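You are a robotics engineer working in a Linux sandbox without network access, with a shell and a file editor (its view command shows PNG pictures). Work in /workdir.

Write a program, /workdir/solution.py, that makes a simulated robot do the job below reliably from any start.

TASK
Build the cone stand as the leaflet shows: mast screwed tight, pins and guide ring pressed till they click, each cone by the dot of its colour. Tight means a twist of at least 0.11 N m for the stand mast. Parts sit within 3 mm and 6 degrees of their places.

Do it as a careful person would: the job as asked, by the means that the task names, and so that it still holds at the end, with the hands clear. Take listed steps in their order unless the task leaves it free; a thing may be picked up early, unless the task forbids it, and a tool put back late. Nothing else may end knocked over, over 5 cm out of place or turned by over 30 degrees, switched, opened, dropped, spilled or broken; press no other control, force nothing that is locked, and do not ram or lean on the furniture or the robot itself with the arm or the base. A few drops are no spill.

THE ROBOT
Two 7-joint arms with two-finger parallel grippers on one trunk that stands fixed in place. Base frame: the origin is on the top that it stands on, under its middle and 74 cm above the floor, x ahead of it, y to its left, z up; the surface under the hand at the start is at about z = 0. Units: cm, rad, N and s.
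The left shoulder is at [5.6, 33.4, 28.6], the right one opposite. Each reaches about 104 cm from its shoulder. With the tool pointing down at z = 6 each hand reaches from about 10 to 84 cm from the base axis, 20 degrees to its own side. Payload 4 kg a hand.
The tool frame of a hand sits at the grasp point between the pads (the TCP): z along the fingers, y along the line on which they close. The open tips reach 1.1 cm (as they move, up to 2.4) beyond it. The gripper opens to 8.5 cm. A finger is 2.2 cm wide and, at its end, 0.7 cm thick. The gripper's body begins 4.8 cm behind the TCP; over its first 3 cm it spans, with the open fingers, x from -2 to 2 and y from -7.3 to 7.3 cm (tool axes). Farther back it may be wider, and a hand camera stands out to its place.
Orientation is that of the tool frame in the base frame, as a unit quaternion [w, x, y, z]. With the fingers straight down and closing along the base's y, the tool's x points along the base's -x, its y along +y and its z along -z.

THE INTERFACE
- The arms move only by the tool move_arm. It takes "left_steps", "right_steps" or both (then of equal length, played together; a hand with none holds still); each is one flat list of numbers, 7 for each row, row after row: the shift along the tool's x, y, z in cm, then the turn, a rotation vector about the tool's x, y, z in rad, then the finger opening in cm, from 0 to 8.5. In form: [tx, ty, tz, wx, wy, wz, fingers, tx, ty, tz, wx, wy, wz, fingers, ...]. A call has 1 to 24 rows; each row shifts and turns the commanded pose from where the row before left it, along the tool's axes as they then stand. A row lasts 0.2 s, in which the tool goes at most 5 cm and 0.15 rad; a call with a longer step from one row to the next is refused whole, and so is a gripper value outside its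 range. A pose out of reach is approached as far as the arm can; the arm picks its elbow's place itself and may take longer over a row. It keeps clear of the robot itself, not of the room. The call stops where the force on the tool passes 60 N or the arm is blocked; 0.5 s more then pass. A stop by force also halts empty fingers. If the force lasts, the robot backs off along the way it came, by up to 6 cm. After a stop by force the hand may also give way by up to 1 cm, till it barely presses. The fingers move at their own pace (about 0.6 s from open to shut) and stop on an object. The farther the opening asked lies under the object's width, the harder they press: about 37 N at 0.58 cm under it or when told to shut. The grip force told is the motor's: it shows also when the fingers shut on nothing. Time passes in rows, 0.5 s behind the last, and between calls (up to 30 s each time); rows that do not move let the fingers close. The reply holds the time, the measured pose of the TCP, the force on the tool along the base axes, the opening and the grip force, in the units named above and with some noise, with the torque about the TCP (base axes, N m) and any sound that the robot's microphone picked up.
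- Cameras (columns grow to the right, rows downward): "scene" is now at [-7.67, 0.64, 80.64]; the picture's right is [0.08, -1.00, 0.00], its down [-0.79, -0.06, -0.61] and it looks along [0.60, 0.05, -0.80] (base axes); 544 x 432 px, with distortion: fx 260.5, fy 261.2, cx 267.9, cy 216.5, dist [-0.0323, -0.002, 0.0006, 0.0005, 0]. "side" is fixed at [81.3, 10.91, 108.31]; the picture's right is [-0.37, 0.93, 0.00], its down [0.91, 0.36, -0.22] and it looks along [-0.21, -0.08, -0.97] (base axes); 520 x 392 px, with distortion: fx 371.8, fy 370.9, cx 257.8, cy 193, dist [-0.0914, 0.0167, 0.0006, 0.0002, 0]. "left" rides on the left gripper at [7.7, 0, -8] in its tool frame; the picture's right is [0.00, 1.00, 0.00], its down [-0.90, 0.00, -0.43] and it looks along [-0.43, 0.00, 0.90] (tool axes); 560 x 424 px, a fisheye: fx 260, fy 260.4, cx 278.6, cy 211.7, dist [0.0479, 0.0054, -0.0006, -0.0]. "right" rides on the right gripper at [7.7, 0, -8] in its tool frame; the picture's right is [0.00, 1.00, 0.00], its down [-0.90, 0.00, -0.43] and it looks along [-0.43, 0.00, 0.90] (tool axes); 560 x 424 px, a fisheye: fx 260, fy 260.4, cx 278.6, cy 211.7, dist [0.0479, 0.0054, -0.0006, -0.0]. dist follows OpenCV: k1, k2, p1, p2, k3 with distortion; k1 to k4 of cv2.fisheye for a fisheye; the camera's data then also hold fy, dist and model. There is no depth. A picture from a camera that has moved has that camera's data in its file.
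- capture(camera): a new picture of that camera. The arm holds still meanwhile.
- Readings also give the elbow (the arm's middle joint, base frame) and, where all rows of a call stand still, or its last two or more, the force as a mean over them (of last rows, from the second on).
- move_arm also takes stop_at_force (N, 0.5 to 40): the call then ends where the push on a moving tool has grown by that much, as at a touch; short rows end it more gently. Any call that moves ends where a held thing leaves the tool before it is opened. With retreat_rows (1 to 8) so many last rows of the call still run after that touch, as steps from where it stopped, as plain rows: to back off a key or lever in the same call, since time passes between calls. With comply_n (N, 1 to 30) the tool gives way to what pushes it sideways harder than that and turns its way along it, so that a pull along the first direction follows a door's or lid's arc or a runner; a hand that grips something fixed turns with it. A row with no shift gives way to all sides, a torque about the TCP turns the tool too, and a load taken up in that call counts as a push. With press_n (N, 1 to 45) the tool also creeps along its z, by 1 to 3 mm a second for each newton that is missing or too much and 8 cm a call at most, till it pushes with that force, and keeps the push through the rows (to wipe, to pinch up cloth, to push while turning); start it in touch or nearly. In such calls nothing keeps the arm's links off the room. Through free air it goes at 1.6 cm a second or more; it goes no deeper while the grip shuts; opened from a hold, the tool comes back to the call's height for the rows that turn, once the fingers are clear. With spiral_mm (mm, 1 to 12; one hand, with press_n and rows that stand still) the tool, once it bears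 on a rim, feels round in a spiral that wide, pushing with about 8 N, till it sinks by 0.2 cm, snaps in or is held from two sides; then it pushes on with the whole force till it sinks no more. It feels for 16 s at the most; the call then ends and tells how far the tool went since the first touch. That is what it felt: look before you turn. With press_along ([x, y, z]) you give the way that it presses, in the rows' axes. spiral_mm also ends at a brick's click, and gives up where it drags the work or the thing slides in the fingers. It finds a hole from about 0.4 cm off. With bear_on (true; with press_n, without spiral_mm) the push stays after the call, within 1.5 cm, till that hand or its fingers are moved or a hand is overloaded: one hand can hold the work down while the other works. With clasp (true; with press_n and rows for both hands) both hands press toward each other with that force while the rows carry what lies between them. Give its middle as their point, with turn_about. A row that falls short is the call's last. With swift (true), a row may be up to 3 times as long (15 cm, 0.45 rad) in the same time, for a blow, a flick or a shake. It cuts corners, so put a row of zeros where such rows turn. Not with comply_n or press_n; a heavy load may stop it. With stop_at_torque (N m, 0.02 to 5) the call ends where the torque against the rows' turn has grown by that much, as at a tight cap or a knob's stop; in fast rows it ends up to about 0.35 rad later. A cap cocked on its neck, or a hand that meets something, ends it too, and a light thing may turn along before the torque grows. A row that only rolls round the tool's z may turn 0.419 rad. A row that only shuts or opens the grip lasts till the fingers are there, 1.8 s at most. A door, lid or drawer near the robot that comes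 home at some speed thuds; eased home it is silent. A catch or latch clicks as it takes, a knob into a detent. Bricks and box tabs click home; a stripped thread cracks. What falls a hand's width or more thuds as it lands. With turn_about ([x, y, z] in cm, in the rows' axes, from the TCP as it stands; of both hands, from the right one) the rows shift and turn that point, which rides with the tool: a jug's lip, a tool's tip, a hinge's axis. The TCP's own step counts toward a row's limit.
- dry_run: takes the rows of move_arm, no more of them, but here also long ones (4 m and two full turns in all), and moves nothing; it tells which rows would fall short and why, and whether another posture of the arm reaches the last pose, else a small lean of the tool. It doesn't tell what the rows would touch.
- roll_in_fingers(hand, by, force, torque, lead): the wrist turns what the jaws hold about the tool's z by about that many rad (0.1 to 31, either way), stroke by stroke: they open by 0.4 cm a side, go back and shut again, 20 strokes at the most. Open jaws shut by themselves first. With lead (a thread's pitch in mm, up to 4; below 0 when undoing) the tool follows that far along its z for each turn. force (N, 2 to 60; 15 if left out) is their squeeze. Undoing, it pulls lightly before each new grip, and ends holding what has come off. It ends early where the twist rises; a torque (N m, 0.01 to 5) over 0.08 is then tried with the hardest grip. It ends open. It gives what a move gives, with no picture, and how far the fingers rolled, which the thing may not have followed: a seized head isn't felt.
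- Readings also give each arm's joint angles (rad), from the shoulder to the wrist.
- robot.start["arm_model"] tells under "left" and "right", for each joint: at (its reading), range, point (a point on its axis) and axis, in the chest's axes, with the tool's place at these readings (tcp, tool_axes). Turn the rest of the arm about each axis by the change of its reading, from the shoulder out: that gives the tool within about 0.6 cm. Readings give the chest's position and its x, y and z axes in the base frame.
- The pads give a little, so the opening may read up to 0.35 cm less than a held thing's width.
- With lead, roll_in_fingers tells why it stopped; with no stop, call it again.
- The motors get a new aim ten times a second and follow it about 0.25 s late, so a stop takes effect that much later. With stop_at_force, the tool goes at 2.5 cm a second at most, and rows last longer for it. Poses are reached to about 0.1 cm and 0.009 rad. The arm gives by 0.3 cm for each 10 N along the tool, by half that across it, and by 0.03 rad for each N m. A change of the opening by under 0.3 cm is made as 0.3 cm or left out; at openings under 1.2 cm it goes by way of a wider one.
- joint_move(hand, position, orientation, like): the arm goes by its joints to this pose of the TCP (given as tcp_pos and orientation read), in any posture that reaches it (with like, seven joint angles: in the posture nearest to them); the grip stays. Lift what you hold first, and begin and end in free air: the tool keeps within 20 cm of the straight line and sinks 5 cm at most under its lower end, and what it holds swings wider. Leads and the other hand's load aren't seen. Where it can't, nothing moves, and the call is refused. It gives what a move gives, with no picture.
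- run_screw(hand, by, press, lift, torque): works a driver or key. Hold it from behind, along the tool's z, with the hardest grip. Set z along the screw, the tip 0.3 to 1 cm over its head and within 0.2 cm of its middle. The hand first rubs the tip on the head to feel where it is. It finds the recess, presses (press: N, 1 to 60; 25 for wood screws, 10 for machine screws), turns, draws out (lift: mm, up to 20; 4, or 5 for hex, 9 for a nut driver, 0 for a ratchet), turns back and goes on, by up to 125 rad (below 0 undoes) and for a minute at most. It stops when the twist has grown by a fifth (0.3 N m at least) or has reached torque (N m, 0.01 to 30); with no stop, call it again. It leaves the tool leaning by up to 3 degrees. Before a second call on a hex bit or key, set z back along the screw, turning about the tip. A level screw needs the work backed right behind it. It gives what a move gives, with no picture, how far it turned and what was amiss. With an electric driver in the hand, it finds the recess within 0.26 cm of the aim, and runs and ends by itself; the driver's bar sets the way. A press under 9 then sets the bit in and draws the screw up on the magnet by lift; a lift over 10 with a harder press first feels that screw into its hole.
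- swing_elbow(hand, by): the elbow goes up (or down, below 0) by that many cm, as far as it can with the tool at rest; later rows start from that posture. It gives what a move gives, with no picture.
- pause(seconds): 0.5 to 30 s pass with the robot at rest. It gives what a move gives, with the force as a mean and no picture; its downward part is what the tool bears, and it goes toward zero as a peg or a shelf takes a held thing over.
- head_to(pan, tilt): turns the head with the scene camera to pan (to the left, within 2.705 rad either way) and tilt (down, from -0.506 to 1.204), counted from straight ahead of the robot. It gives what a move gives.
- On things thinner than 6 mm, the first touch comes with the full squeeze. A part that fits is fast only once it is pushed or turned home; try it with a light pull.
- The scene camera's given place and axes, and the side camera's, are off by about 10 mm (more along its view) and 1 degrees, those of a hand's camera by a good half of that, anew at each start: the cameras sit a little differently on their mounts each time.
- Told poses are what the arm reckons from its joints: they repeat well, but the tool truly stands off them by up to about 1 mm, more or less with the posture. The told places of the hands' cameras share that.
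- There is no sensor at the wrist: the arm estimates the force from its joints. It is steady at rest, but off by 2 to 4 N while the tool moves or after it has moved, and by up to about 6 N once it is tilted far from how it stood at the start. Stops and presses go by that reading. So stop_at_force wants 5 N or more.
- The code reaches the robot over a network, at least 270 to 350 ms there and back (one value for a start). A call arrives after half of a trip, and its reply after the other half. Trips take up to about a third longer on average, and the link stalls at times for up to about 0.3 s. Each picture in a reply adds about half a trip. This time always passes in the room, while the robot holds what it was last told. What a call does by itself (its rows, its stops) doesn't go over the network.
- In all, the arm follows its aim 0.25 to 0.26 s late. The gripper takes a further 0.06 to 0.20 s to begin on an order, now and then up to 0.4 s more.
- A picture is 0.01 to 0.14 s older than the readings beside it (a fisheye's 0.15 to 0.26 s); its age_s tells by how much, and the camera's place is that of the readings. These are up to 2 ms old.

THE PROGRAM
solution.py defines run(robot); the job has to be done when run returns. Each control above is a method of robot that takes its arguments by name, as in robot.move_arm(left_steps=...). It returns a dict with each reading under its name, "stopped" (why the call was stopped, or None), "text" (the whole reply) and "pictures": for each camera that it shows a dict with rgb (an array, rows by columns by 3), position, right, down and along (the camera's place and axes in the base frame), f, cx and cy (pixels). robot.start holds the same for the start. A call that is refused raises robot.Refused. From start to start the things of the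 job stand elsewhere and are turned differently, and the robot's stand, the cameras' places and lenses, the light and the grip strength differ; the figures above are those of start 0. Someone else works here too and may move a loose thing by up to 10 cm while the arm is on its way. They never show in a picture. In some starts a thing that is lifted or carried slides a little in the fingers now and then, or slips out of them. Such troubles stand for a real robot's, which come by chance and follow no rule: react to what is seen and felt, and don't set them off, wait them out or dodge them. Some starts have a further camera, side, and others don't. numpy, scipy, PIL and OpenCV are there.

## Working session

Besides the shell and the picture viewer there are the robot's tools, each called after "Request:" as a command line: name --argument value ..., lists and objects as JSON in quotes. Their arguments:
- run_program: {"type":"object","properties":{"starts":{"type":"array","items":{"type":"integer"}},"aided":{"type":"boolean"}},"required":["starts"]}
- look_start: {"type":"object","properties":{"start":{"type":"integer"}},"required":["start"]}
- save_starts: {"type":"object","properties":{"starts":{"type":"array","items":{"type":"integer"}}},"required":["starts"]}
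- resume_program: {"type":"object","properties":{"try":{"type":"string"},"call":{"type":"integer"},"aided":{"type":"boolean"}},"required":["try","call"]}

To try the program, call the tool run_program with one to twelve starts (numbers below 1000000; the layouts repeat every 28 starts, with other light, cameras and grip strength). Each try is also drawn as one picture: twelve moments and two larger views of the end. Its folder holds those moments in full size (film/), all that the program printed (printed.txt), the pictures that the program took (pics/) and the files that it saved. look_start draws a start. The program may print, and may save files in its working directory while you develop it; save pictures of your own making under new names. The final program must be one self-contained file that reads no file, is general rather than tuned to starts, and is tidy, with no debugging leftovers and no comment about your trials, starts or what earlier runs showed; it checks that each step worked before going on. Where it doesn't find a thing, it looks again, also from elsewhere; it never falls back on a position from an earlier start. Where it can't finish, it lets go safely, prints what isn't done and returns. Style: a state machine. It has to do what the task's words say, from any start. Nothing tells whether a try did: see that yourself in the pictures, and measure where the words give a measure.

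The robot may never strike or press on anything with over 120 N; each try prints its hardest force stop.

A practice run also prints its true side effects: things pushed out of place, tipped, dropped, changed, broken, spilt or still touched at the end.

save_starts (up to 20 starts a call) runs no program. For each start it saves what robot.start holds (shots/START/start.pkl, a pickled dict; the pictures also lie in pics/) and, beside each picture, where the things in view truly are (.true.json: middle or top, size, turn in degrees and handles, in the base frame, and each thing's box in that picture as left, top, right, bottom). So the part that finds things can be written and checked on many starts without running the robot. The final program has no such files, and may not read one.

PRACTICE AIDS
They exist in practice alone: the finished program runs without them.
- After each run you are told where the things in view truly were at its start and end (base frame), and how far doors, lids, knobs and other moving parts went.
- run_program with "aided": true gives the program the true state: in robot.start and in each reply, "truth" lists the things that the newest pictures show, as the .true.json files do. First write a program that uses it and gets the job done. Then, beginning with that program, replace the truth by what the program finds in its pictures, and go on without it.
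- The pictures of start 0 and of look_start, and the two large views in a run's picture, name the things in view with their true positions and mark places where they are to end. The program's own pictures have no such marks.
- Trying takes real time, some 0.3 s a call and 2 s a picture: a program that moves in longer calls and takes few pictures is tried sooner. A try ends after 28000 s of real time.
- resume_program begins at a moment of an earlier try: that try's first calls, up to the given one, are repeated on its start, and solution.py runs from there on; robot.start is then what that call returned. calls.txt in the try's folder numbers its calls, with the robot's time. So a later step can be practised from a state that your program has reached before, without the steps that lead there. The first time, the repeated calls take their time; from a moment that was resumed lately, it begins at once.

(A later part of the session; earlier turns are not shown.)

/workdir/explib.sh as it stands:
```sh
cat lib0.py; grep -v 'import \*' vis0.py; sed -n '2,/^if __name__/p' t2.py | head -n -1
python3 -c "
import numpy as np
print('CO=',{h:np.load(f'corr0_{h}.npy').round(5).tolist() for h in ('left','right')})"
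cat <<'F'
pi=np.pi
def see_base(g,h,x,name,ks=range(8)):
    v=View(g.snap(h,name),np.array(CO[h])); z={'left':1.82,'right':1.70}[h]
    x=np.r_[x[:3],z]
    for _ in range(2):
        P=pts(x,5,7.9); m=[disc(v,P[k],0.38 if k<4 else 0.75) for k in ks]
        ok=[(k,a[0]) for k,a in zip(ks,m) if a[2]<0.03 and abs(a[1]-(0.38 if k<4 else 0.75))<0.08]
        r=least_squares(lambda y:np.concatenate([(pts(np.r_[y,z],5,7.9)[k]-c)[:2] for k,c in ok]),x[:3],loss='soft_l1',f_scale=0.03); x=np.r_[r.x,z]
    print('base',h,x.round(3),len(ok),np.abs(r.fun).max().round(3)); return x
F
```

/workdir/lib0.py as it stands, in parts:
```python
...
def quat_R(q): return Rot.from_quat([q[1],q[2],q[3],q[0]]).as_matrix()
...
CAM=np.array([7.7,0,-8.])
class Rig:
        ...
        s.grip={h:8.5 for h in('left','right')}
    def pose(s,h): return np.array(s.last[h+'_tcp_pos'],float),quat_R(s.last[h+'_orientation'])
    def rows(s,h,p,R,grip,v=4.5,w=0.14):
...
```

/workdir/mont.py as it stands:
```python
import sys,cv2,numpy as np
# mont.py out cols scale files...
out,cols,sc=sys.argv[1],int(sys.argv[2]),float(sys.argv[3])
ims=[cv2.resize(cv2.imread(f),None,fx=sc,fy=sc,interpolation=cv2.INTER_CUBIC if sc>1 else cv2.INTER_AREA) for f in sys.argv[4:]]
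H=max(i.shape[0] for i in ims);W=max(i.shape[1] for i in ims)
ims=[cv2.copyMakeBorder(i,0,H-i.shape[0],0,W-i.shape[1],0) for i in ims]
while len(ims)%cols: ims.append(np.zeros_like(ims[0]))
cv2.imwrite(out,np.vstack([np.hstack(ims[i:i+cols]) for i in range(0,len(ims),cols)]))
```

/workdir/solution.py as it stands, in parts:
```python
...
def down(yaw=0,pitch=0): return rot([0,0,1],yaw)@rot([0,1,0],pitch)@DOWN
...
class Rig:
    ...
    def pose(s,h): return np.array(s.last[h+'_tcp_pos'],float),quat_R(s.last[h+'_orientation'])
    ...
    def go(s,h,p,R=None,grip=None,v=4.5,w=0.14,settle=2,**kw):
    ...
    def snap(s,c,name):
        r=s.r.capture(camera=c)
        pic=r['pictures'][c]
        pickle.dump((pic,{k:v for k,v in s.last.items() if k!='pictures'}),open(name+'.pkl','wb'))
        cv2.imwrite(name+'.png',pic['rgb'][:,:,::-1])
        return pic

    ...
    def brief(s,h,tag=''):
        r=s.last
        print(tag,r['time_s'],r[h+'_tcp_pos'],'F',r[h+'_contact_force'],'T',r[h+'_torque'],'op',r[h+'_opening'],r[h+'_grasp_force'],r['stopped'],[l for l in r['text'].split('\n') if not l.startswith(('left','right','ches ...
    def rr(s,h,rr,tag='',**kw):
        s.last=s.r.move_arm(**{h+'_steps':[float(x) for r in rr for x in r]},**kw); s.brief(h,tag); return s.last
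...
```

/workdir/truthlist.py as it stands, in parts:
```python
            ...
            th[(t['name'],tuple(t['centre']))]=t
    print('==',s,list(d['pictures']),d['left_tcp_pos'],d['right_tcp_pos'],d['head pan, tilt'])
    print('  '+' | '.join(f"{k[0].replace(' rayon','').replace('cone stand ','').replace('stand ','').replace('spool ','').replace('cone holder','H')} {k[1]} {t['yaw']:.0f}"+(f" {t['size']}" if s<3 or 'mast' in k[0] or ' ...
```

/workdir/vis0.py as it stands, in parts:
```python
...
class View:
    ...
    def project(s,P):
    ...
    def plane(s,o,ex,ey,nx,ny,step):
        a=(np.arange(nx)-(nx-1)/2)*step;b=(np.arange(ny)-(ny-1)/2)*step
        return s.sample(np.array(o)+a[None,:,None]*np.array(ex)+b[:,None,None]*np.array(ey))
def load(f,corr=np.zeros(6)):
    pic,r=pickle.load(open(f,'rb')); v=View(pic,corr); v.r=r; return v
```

View /workdir/v2.png

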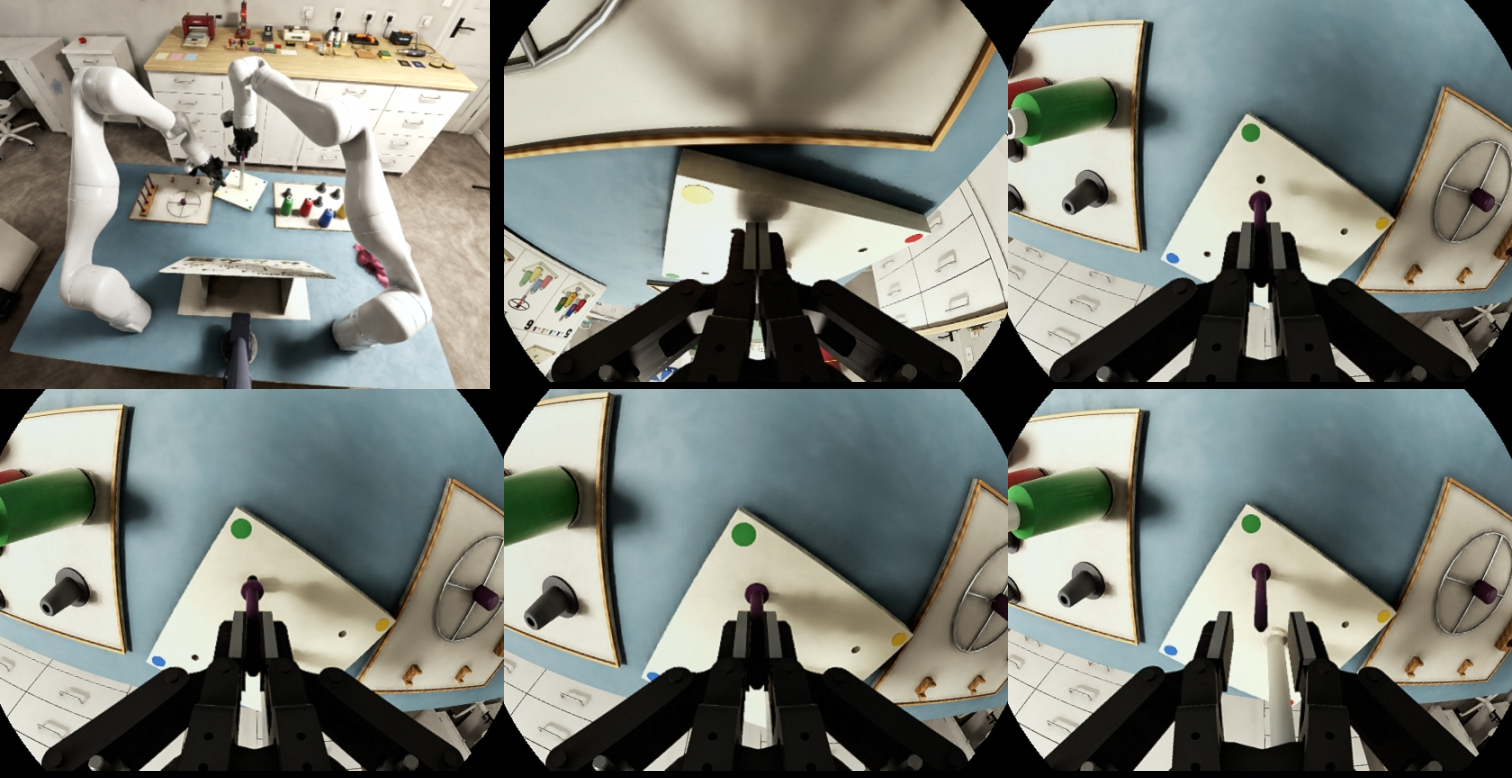

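```bash
cd /workdir; bash explib.sh > solution.py; cat >> solution.py <<'E'
def truth(robot,*names):
    for t in robot.capture(camera='side').get('truth'):
        if any(n in t['name'] for n in names) and abs(t['centre'][1]-3)<12: print('   T',t['name'],t['centre'],t['yaw'],t['tilt'],t['foot_top_z'])
def run(robot):
    g=Rig(robot)
    g.grip={'left':3,'right':8.5}
    h='left'
    p,R=g.pose(h)
    g.go(h,[53.3,0.75,13],R,grip=0,settle=4)
    g.rr(h,[[0,0,0.15,0,0,0,0]]*14,'down',stop_at_force=8)
    g.rr(h,[[0]*7]*6,'press',press_n=45); g.snap(h,'pin_top')
    g.go(h,[53.3,0.75,14],R); g.go(h,[46,5,20]); g.go(h,[45,28,25],down(1),grip=8.5)
    h='right'
    g.go(h,[58.5,-16.9,18],down(-pi),grip=4.5); g.go(h,[58.42,-17,4.8],v=3)
    g.go(h,[58.42,-17,4.8],grip=0,settle=4); g.brief(h,'holder')
    g.go(h,[58.5,-16.9,18],v=2)
    g.go(h,[50,-10,18],down(-1.5)); g.go(h,[53.2,0.66,15],down(0.2)); g.snap(h,'hold_over'); g.brief(h)
    g.go(h,[53.2,0.66,14.3])
    g.rr(h,[[0,0,0.4,0,0,0,0]]*23,'down',stop_at_force=6); g.snap(h,'hold_in')
    g.rr(h,[[0,0,0,0,0,0,4.5]]*3); g.rr(h,[[0,0,-2,0,0,0,4.5]]*4); g.grip[h]=4.5; g.snap(h,'hold_done')
    truth(robot,'holder','base')
    g.go(h,[50,-10,20]);
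    g.go(h,[49.2,-15.6,18],down(-pi/2),grip=6.5); g.go(h,[49.1,-15.7,9.5],v=3)
    g.go(h,[49.1,-15.7,9.5],grip=0,settle=4); g.brief(h,'cone')
    g.go(h,[49.2,-15.6,20],v=2)
    g.go(h,[50,-10,20],down(-0.5)); g.go(h,[53.2,0.66,19.5],down(0.2)); g.snap(h,'cone_over')
    g.rr(h,[[0,0,0.45,0,0,0,0]]*23,'down',stop_at_force=6); g.snap(h,'cone_in')
    g.rr(h,[[0]*7]*6,'press',press_n=8)
    g.rr(h,[[0,0,0,0,0,0,6.5]]*3); g.rr(h,[[0,0,-2,0,0,0,6.5]]*4); g.grip[h]=6.5; g.snap(h,'cone_done')
    truth(robot,'cone')
    g.go(h,[48,-8,22]); g.go(h,[45,-25,28],down(-0.5))
    h='left'
    g.go(h,[50,27.5,12],down(pi/4),grip=4.5); g.go(h,[50,27.5,3.5])
    g.go(h,[50,27.5,3.5],grip=0,settle=4); g.brief(h,'ring')
    g.go(h,[50,27.5,28],v=3); g.snap(h,'ring_up')
    g.go(h,[59.79,3.56,28],down(np.radians(158.4-135))); g.snap(h,'ring_over'); 
    g.go(h,[59.79,3.56,27]); g.brief(h,'over')
    g.rr(h,[[0,0,0.15,0,0,0,0]]*14,'down',stop_at_force=8)
    for f in (10,18,26,34):
        g.rr(h,[[0]*7]*6,f'press{f}',press_n=f)
    g.snap(h,'ring_in')
    g.rr(h,[[0,0,0,0,0,0,4.5]]*3); g.rr(h,[[0,0,-2,0,0,0,4.5]]*2); g.snap(h,'ring_done')
    truth(robot,'ring','mast')
E
```

```text
(no output)
```

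Request:
resume_program --try "008_start0" --call 164 --aided true

```text
start 0: the program ran to its end; ended at 613 s after 56 calls; force stops 0; side effects: none; picture: runs/009_start0/film.png
truly, at the start (base frame, cm): cone stand base middle [60.1, 3.2, 1.7], turned 160.0 degrees; cone holder middle [60.1, -38.5, 2.6], turned 1.0 degrees; red rayon cone middle [49.3, -23.4, 5.5], turned 1.0 degrees; cone holder middle [63.2, -32.6, 2.6], turned -176.0 degrees; yellow rayon cone middle [49.6, -39.0, 5.5], turned 1.0 degrees; cone holder middle [55.1, -30.0, 2.6], turned 36.0 degrees; green rayon cone middle [49.2, -15.6, 5.5], turned 1.0 degrees; cone holder middle [58.5, -16.9, 2.6], turned 168.0 degrees; blue rayon cone middle [44.8, -30.7, 5.5], turned -144.0 degrees; spool pin middle [56.5, 42.5, 5.2], turned 0.0 degrees; spool pin middle [52.3, 42.5, 5.2], turned 0.0 degrees; spool pin middle [48.1, 42.5, 5.2], turned 0.0 degrees; spool pin middle [43.9, 42.5, 5.2], turned 0.0 degrees; stand mast middle [62.6, 31.1, 2.1], turned -180.0 degrees; guide ring middle [50.0, 27.5, 1.8], turned 0.0 degrees; stand parts tray middle [53.5, 32.0, 1.0], turned 90.0 degrees
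truly, at the end (base frame, cm): cone stand base middle [59.8, 3.6, 1.7], turned 158.0 degrees; cone holder middle [60.1, -38.5, 2.6], turned 1.0 degrees; red rayon cone middle [49.3, -23.4, 5.5], turned 1.0 degrees; cone holder middle [63.2, -32.6, 2.6], turned -176.0 degrees; yellow rayon cone middle [49.6, -39.0, 5.5], turned 1.0 degrees; cone holder middle [55.1, -30.0, 2.6], turned 36.0 degrees; green rayon cone middle [53.2, 0.7, 7.4], turned 102.0 degrees; cone holder middle [53.2, 0.8, 4.2], turned 5.0 degrees; blue rayon cone middle [44.8, -30.7, 5.5], turned -144.0 degrees; spool pin middle [56.5, 42.5, 5.2], turned 0.0 degrees; spool pin middle [52.3, 42.5, 5.2], turned 0.0 degrees; spool pin middle [48.1, 42.5, 5.2], turned 0.0 degrees; spool pin middle [53.3, 0.8, 5.0], turned -79.0 degrees; stand mast middle [59.8, 3.6, 12.9], turned -176.0 degrees; guide ring middle [59.8, 3.6, 23.6], turned -22.0 degrees; cone tray middle [53.9, -27.2, 0.5], turned 91.0 degrees
, -1.4, 2.0] T [0.32, 0.05, -0.05] op 0.0 29.5 ['stopped in row 12 (left hand): the force on the tool changed by as muc']
press 512.5 [53.76, 0.21, 11.74] F [-3.1, 0.4, 43.3] T [0.41, 0.15, -0.12] op 0.0 26.6 []
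holder 527.3 [58.48, -16.95, 4.81] F [-0.4, 2.4, -0.1] T [-0.56, -0.21, 0.17] op 2.24 36.9 []
 537.4 [53.22, 0.68, 15.04] F [0.8, 0.6, -0.4] T [-0.18, 0.05, 0.27] op 2.24 36.9 []
down 541.1 [53.21, 0.69, 13.76] F [-1.2, 3.0, 0.1] T [-0.65, -0.22, 0.25] op 2.24 36.8 ['stopped in row 4 (right hand): the force on the tool changed by as muc']
 543.4 [53.17, 0.7, 13.74] F [0.3, 2.5, -1.2] T [-0.56, -0.04, 0.2] op 4.52 0.1 []
 545.1 [53.09, 0.73, 21.75] F [1.3, 2.5, -1.3] T [-0.39, -0.04, 0.09] op 4.52 0.1 []
   T cone stand base [59.8, 3.6, 1.7] 158.0 0 [0.0, 3.4]
   T cone holder [53.2, 0.9, 4.2] 4.0 2 [2.0, 6.5]
cone 556.1 [49.08, -15.69, 9.49] F [0.7, 1.7, 0.9] T [-0.47, 0.15, 0.11] op 3.76 36.5 []
down 569.4 [53.23, 0.68, 11.37] F [0.4, 2.0, -1.0] T [-0.21, -0.06, 0.18] op 3.76 36.7 ['stopped in row 20 (right hand): the force on the tool changed by as mu']
press 571.9 [53.23, 0.71, 11.36] F [0.3, 0.3, 7.1] T [-0.32, 0.08, 0.16] op 3.76 36.8 []
 574.2 [53.23, 0.71, 11.36] F [1.0, 1.7, -2.0] T [-0.19, 0.02, 0.16] op 6.56 0.1 []
 575.9 [53.1, 0.67, 18.79] F [-1.0, 1.3, -0.8] T [-0.16, -0.42, 0.04] op 6.56 0.0 []
   T cone stand base [59.8, 3.6, 1.7] 158.0 0 [0.0, 3.4]
   T green rayon cone [53.2, 0.7, 7.4] 102.0 0 [2.4, 12.5]
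   T cone holder [53.2, 0.8, 4.2] 5.0 0 [2.1, 6.4]
ring 587.2 [50.0, 27.53, 3.52] F [-0.6, -0.5, 0.8] T [0.17, -0.12, -0.02] op 2.2 36.6 []
over 595.4 [59.79, 3.63, 27.06] F [0.4, -1.3, -0.1] T [0.2, 0.08, -0.12] op 2.2 36.9 []
down 599.4 [59.83, 3.63, 25.44] F [0.2, -0.5, 1.1] T [0.23, 0.11, -0.08] op 2.2 37.0 ['stopped in row 14 (left hand): the force on the tool changed by as muc']
press10 601.5 [59.84, 3.6, 25.43] F [-0.5, -0.1, 8.9] T [0.3, 0.22, -0.07] op 2.2 37.0 []
press18 603.5 [59.84, 3.56, 25.4] F [-3.0, 1.8, 17.0] T [0.28, 0.24, -0.08] op 2.2 36.9 []
press26 605.5 [59.85, 3.57, 25.23] F [-4.3, 2.4, 23.7] T [0.29, 0.22, -0.05] op 2.2 36.9 []
press34 607.6 [59.81, 3.58, 25.06] F [-6.5, 3.8, 32.8] T [0.43, 0.27, -0.04] op 2.2 36.8 ['heard: snap']
 610.1 [59.79, 3.61, 25.06] F [-0.7, -1.1, 0.8] T [0.2, -0.07, -0.03] op 4.52 0.2 []
 611.5 [59.8, 3.61, 26.63] F [0.3, -1.6, -0.5] T [0.37, -0.02, -0.05] op 4.52 0.2 []
   T stand mast [59.8, 3.6, 12.9] -176.0 0 [2.3, 23.5]
   T guide ring [59.8, 3.6, 23.6] -22.0 0 [22.2, 24.9]
```

```bash
cd /workdir; cat lib0.py > solution.py; cat >> solution.py <<'E'
def run(robot):
    g=Rig(robot); pi=np.pi
    g.go('right',[45,-25,30],down(-1.5))
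    RS=down(-pi/2,pi/2+0.445)
    g.go('right',[45,-20,35],down(-pi/2,1.0))
    g.go('right',np.array([50,-16,32])-RS@CAM,RS); g.brief('right')
    h='left'
    for i,(y,op) in enumerate([(0,8.5),(pi/2,8.5),(pi/2,4.5),(pi/2,0.8),(pi,0.8),(1.5*pi,2.2)]):
        g.go(h,[50,18,18],down(y),grip=op,settle=4); g.snap('right',f'g{i}')
    # own view of the fingers at several openings, against the table
    g.go(h,[38,30,12],down(pi,0.3))
    for op in (8.5,6.5,5,4,3,2.2,1.5,0):
        g.rr(h,[[0]*6+[op]]*4); g.snap(h,f'own{op}')
    # are rows relative to the commanded or the measured pose?
    for i in range(3): g.rr(h,[[0.05,0,0,0,0,0,0]]+[[0]*7]*2,'step')
    for i in range(3): g.rr(h,[[-0.05,0,0,0,0,0,0]]+[[0]*7]*2,'step')
    print(robot.dry_run(left_steps=[0,0,-10,0,0,0,0]))
    print(robot.dry_run(left_steps=[60,0,0,0,0,0,0]))
    try: print(robot.dry_run(left_steps=[0,0,0,0,0,3.0,0,0,0,0,0,0,3.0,0]))
    except robot.Refused as e: print('ref',e)
E
```

```text
(no output)
```

Request:
run_program --starts '[0]'

```text
start 0: the program ran to its end; ended at 64 s after 41 calls; force stops 0; side effects: none; picture: runs/010_start0/film.png
truly, at the start (base frame, cm): cone stand base middle [60.1, 3.2, 1.7], turned 160.0 degrees; cone holder middle [60.1, -38.5, 2.6], turned 1.0 degrees; red rayon cone middle [49.3, -23.4, 5.5], turned 1.0 degrees; cone holder middle [63.2, -32.6, 2.6], turned -176.0 degrees; yellow rayon cone middle [49.6, -39.0, 5.5], turned 1.0 degrees; cone holder middle [55.1, -30.0, 2.6], turned 36.0 degrees; green rayon cone middle [49.2, -15.6, 5.5], turned 1.0 degrees; cone holder middle [58.5, -16.9, 2.6], turned 168.0 degrees; blue rayon cone middle [44.8, -30.7, 5.5], turned -144.0 degrees; spool pin middle [56.5, 42.5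, 5.2], turned 0.0 degrees; spool pin middle [52.3, 42.5, 5.2], turned 0.0 degrees; spool pin middle [48.1, 42.5, 5.2], turned 0.0 degrees; spool pin middle [43.9, 42.5, 5.2], turned 0.0 degrees; stand mast middle [62.6, 31.1, 2.1], turned -180.0 degrees; guide ring middle [50.0, 27.5, 1.8], turned 0.0 degrees; stand parts tray middle [53.5, 32.0, 1.0], turned 90.0 degrees
truly, at the end (base frame, cm): cone stand base middle [60.1, 3.2, 1.7], turned 160.0 degrees; cone holder middle [60.1, -38.5, 2.6], turned 1.0 degrees; red rayon cone middle [49.3, -23.4, 5.5], turned 1.0 degrees; cone holder middle [63.2, -32.6, 2.6], turned -176.0 degrees; yellow rayon cone middle [49.6, -39.0, 5.5], turned 1.0 degrees; cone holder middle [55.1, -30.0, 2.6], turned 36.0 degrees; green rayon cone middle [49.2, -15.6, 5.5], turned 1.0 degrees; cone holder middle [58.5, -16.9, 2.6], turned 168.0 degrees; blue rayon cone middle [44.8, -30.7, 5.5], turned -144.0 degrees; spool pin middle [56.5, 42.5, 5.2], turned 0.0 degrees; spool pin middle [52.3, 42.5, 5.2], turned 0.0 degrees; spool pin middle [48.1, 42.5, 5.2], turned 0.0 degrees; spool pin middle [43.9, 42.5, 5.2], turned 0.0 degrees; stand mast middle [62.6, 31.1, 2.1], turned -180.0 degrees; guide ring middle [50.0, 27.5, 1.8], turned 0.0 degrees; stand parts tray middle [53.5, 32.0, 1.0], turned 90.0 degrees
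 9.1 [50.0, -5.42, 28.52] F [1.5, 5.8, 0.7] T [0.13, -0.21, 0.58] op 8.52 0.1 []
 36.4 [38.05, 30.03, 11.96] F [0.7, -1.0, 0.4] T [0.03, 0.09, 0.02] op 8.52 0.1 []
 39.2 [38.05, 30.03, 11.95] F [0.6, -1.1, 0.4] T [0.04, 0.07, 0.02] op 6.52 0.1 []
 41.5 [38.05, 30.03, 11.95] F [0.7, -1.0, 0.4] T [0.03, 0.07, 0.02] op 5.0 0.0 []
 44.1 [38.05, 30.03, 11.95] F [0.8, -1.0, 0.3] T [0.03, 0.09, 0.02] op 4.0 0.1 []
 46.5 [38.05, 30.03, 11.95] F [0.8, -1.1, 0.5] T [0.04, 0.09, 0.01] op 3.0 0.1 []
 48.9 [38.05, 30.03, 11.94] F [0.7, -1.0, 0.4] T [0.03, 0.07, 0.01] op 2.2 0.1 []
 51.2 [38.05, 30.03, 11.94] F [0.6, -0.9, 0.4] T [0.01, 0.07, 0.01] op 1.52 0.1 []
 53.6 [38.05, 30.03, 11.94] F [0.7, -1.1, 0.4] T [0.03, 0.07, 0.01] op 0.0 28.8 []
step 55.6 [38.05, 30.03, 11.94] F [0.6, -1.1, 0.3] T [0.04, 0.07, 0.02] op 0.0 28.1 []
step 57.1 [38.13, 30.08, 11.94] F [0.4, -1.3, 0.2] T [0.07, 0.03, 0.01] op 0.0 28.8 []
step 58.6 [38.14, 30.08, 11.95] F [0.4, -1.3, 0.2] T [0.07, 0.02, 0.01] op 0.0 29.1 []
step 60.1 [38.14, 30.08, 11.95] F [0.5, -1.3, 0.3] T [0.07, 0.04, 0.0] op 0.0 28.8 []
step 61.5 [38.14, 30.08, 11.95] F [0.4, -1.3, 0.3] T [0.08, 0.03, 0.01] op 0.0 28.1 []
step 63.0 [38.03, 30.05, 11.94] F [0.0, -1.4, -0.1] T [0.08, -0.07, 0.01] op 0.0 28.7 []
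{'stopped': None, 'text': 'every row is in reach', 'every row is in reach': '', 'pictures': {}}
{'stopped': None, 'text': 'left hand would fall short: row 1 (row 1: joint 4 at its end (1 is at the shoulder); short by 12.2 cm and 0.0 rad; no clear posture reaches the last pose from here)', 'left hand would fall short': 'row 1 (row 1: joint 4 at its end (1 is at the shoulder); short by 12.2 cm and 0.0 rad; no clear posture reaches the last pose from here)', 'pictures': {}}
{'stopped': None, 'text': 'left hand would fall short: row 2 (row 2: joint 6, 7 at its end (1 is at the shoulder); short by 0.3 cm and 1.065 rad; another posture of the arm reaches the last pose)', 'left hand would fall short': 'row 2 (row 2: joint 6, 7 at its end (1 is at the shoulder); short by 0.3 cm and 1.065 rad; another posture of the arm reaches the last pose)', 'pictures': {}}
```

```bash
cd /workdir; cat > t4.py <<'E'
from vis0 import *
d='runs/010_start0/'
co={h:np.load(f'corr0_{h}.npy') for h in ('left','right')}
ims=[]
for i in (0,1,3,4):
    v=load(d+f'g{i}.pkl',co['right']); p=np.array(v.r['left_tcp_pos'])
    step=0.05; z0,z1=-4,38; ny=int((z1-z0)/step); nx=int(22/step)
    im=v.plane(p+[0,0,(z0+z1)/2],[1,0,0],[0,0,-1],nx,ny,step).copy()
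    for z in np.arange(0,z1,4):
        y=int((z1-z)/step); cv2.line(im,(0,y),(nx,y),(255,0,0),1); cv2.putText(im,f'{z:.0f}',(0,y),0,0.5,(255,0,0))
    for x in range(-10,11,2):
        X=int(nx/2+x/step); cv2.line(im,(X,0),(X,ny),(0,160,0) if x else (0,0,255),1)
    ims.append(im)
cv2.imwrite('v.png',np.hstack(ims)[:,:,::-1])
for f in ('g0','own0','own4'):
    v=load(d+f+'.pkl'); h='right' if f=='g0' else 'left'
    p=np.array(v.r[h+'_tcp_pos']);R=quat_R(v.r[h+'_orientation'])
    print((R.T@(v.p-p)).round(3),(R.T@v.R).round(4).tolist())
E
python3 t4.py
```

```text
[ 7.635 -0.093 -8.119] [[-0.0004, -0.9025, -0.4306], [1.0, -0.0005, 0.0002], [-0.0004, -0.4306, 0.9025]]
[ 7.707 -0.009 -8.026] [[0.0008, -0.9034, -0.4288], [1.0, 0.001, -0.0001], [0.0005, -0.4288, 0.9034]]
[ 7.710e+00  1.000e-03 -8.035e+00] [[0.0008, -0.9034, -0.4287], [1.0, 0.0009, -0.0001], [0.0005, -0.4287, 0.9034]]
```

View /workdir/v.png

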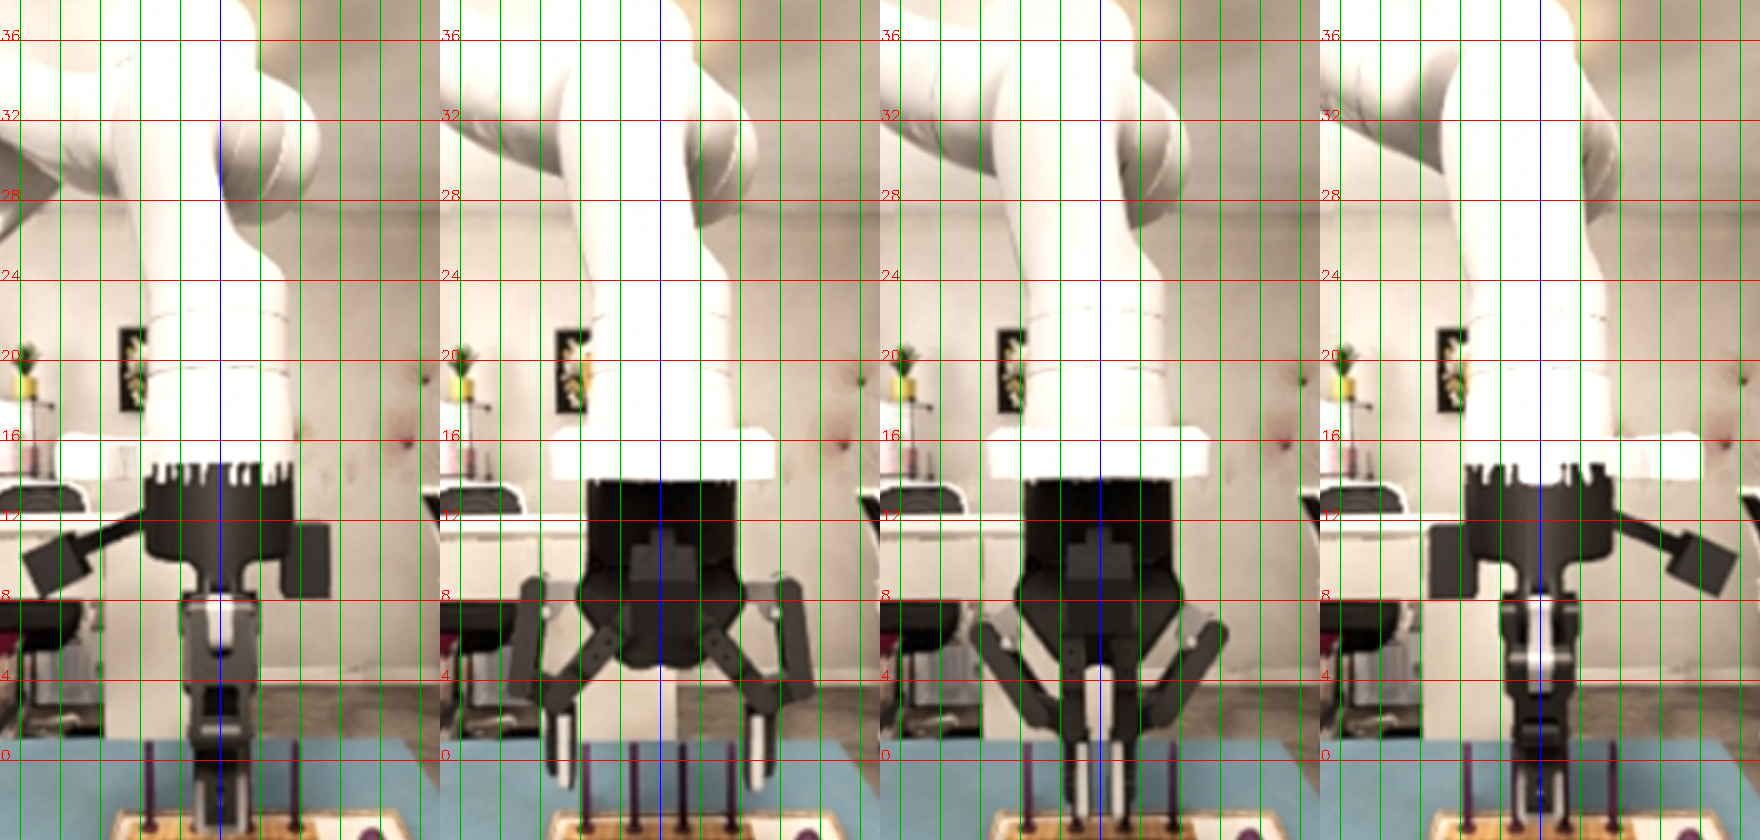

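```bash
cd /workdir; cat > t5.py <<'E'
from vis0 import *
import glob
D={'left':[],'right':[]}
for f in sorted(glob.glob('runs/0*_start0/*.pkl')):
    v=load(f)
    if 'left_tcp_pos' not in v.r or not v.fish: continue
    for h in D:
        p=np.array(v.r[h+'_tcp_pos']);R=quat_R(v.r[h+'_orientation'])
        o=R.T@(v.p-p)
        if np.linalg.norm(o-CAM)<1: D[h].append((R,v.p-p,o,R.T@v.R,f))
for h,L in D.items():
    O=np.array([l[2] for l in L]); print(h,len(L),O.mean(0).round(3),O.std(0).round(3))
    A=np.vstack([np.c_[l[0],np.eye(3)] for l in L]); b=np.concatenate([l[1] for l in L])
    x=np.linalg.lstsq(A,b,rcond=None)[0]; print('  tool',x[:3].round(3),'base',x[3:].round(3),'res',(b-A@x).std().round(3), np.median(abs(b-A@x)).round(3))
    M=np.array([l[3] for l in L]); print(np.median(M,0).round(4).tolist(),M.std(0).max().round(4))
import pickle
for s in range(8):
    d=pickle.load(open(f'shots/{s}/start.pkl','rb'))
    print(s,[ (quat_R(d[h+'_orientation']).T@(d['pictures'][h]['position']-np.array(d[h+'_tcp_pos']))).round(2).tolist() for h in D],[d['pictures'][h]['along'].tolist() for h in D], d['pictures']['left']['f'],d['pictures']['left']['rgb'].shape)
E
python3 t5.py
```

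```text
left 45 [ 7.698 -0.012 -8.007] [0.025 0.024 0.022]
  tool [ 7.687e+00 -3.000e-03 -7.996e+00] base [ 0.019 -0.013  0.022] res 0.019 0.012
[[0.0007, -0.9025, -0.4307], [1.0, 0.0009, -0.0001], [0.0005, -0.4307, 0.9025]] 0.0011
right 27 [ 7.69  -0.038 -7.989] [0.092 0.08  0.097]
  tool [ 7.686e+00 -2.000e-03 -7.994e+00] base [-0.074 -0.1   -0.096] res 0.018 0.01
[[-0.0, -0.9027, -0.4304], [1.0, -0.0, 0.0002], [-0.0001, -0.4304, 0.9027]] 0.0012
0 [[7.63, 0.0, -8.05], [7.77, -0.11, -7.89]] [[0.4312, 0.0002, -0.9023], [0.4298, 0.0015, -0.9029]] 260.0 (424, 560, 3)
1 [[7.65, -0.01, -8.02], [7.64, -0.07, -7.92]] [[0.4295, -0.0007, -0.9031], [0.43, 0.0013, -0.9028]] 260.0 (424, 560, 3)
2 [[7.7, -0.05, -8.04], [7.8, 0.05, -7.9]] [[0.4328, 0.0029, -0.9016], [0.4304, 0.0004, -0.9026]] 260.0 (424, 560, 3)
3 [[7.71, -0.05, -8.02], [7.78, 0.06, -7.91]] [[0.4286, -0.0004, -0.9036], [0.4306, 0.0008, -0.9026]] 260.0 (424, 560, 3)
4 [[7.74, 0.02, -8.05], [7.62, 0.08, -7.91]] [[0.4317, 0.0015, -0.902], [0.4295, -0.0009, -0.903]] 260.0 (424, 560, 3)
5 [[7.69, -0.02, -7.99], [7.67, -0.09, -7.9]] [[0.4299, 0.0008, -0.9029], [0.4314, -0.0005, -0.9021]] 260.0 (424, 560, 3)
6 [[7.69, -0.0, -8.04], [7.68, -0.09, -7.93]] [[0.4327, -0.0004, -0.9015], [0.4321, -0.0021, -0.9018]] 260.0 (424, 560, 3)
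7 [[7.67, -0.01, -8.02], [7.78, -0.08, -7.91]] [[0.4303, 0.0016, -0.9027], [0.43, 0.0028, -0.9028]] 260.0 (424, 560, 3)
```

```bash
cd /workdir; cat > t6.py <<'E'
from vis0 import *
import json,glob
import matplotlib
E
python3 -c "import matplotlib; print('mpl')"; python3 -c "import sklearn"; python3 -c "import numba"; python3 --version
cat > t6.py <<'E'
from vis0 import *
import json,glob
S={}
def add(k,v,P):
    uv=v.project(np.array(P,float)); H,W=v.rgb.shape[:2]
    for u,w in uv:
        if 5<u<W-5 and 5<w<(H-5 if not v.fish else 255): S.setdefault(k,[]).append(v.rgb[int(w+.5),int(u+.5)].astype(float))
for s in range(28):
    d=pickle.load(open(f'shots/{s}/start.pkl','rb'))
    for c in ('left','right'):
        v=View(d['pictures'][c])
        for t in json.load(open(f'shots/{s}/pics/000_{c}.true.json'))['things']:
            n=t['name'];p=np.array(t['centre'])
            if 'rayon' in n: add(n,v,[p+[dx,dy,dz] for dx in(-1,0,1) for dy in(-1,0,1) for dz in(-3,-1,1)])
            if 'holder' in n: add(n,v,[p+[dx,dy,-1.5] for dx in(-1,0,1) for dy in(-1,0,1)])
            if 'ring' in n: add('hub',v,[p+[dx,dy,0] for dx in(-.4,0,.4) for dy in(-.4,0,.4)]); add('tray',v,[p+[9*np.cos(a),8.5*np.sin(a),-1.4] for a in np.arange(6)])
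            if 'base' in n: add('base',v,[p+[4*np.cos(a),4*np.sin(a),0] for a in np.arange(6)]); add('table',v,[p+[-14,y,-1.7] for y in range(-8,9,2)])
for k,L in S.items():
    L=np.array(L)+6; l=np.log(L); a=l[:,0]-l[:,1]; b=l[:,2]-l[:,1]
    q=[3,15,50,85,97]
    print(f'{k:18s}',len(L),'rg',np.percentile(a,q).round(2),'bg',np.percentile(b,q).round(2),'max',np.percentile(L.max(1)-6,q).round(0))
E
python3 t6.py; python3 mont.py v.png 5 0.6 $(for s in 8 9 12 13 15 17 18 21 23 25; do echo shots/$s/pics/000_left.png shots/$s/pics/000_right.png; done)  $(for s in 17 18 21 23 25; do echo shots/$s/pics/000_scene.png; done)
```

```text
Python 3.13.15
base               324 rg [-0.03 -0.01  0.    0.04  0.05] bg [-0.1  -0.09 -0.05 -0.01  0.  ] max [211. 224. 248. 255. 255.]
table              504 rg [-0.31 -0.26 -0.21 -0.12  0.03] bg [-0.07  0.02  0.08  0.12  0.16] max [110. 142. 170. 199. 239.]
red rayon cone     1154 rg [-0.09  0.46  1.23  1.6   1.8 ] bg [-0.46 -0.16 -0.06  0.04  0.12] max [ 60.  82. 112. 169. 226.]
cone holder        1480 rg [-0.18 -0.07  0.    0.05  0.14] bg [-0.23 -0.1  -0.02  0.05  0.1 ] max [ 17.  27.  50. 120. 230.]
green rayon cone   1468 rg [-0.98 -0.87 -0.72 -0.34 -0.  ] bg [-0.93 -0.84 -0.72 -0.42 -0.07] max [ 51.  67.  91. 145. 215.]
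hub                486 rg [0.01 0.2  0.6  0.73 0.83] bg [-0.08  0.05  0.43  0.56  0.65] max [ 22.  33.  62. 108. 187.]
tray               320 rg [-0.21 -0.02  0.02  0.06  0.15] bg [-0.25 -0.11 -0.06 -0.01  0.1 ] max [ 90. 147. 195. 225. 254.]
yellow rayon cone  725 rg [0.   0.14 0.21 0.26 0.33] bg [-1.43 -1.28 -1.12 -0.7  -0.01] max [ 91. 111. 139. 189. 245.]
blue rayon cone    969 rg [-0.75 -0.55 -0.34 -0.04  1.26] bg [-0.06  0.2   0.55  0.69  0.78] max [ 50.  64.  89. 131. 202.]Traceback (most recent call last):
  File "<string>", line 1, in <module>
    import matplotlib; print('mpl')
    ^^^^^^^^^^^^^^^^^
ModuleNotFoundError: No module named 'matplotlib'
Traceback (most recent call last):
  File "<string>", line 1, in <module>
    import sklearn
ModuleNotFoundError: No module named 'sklearn'
Traceback (most recent call last):
  File "<string>", line 1, in <module>
    import numba
ModuleNotFoundError: No module named 'numba'
```

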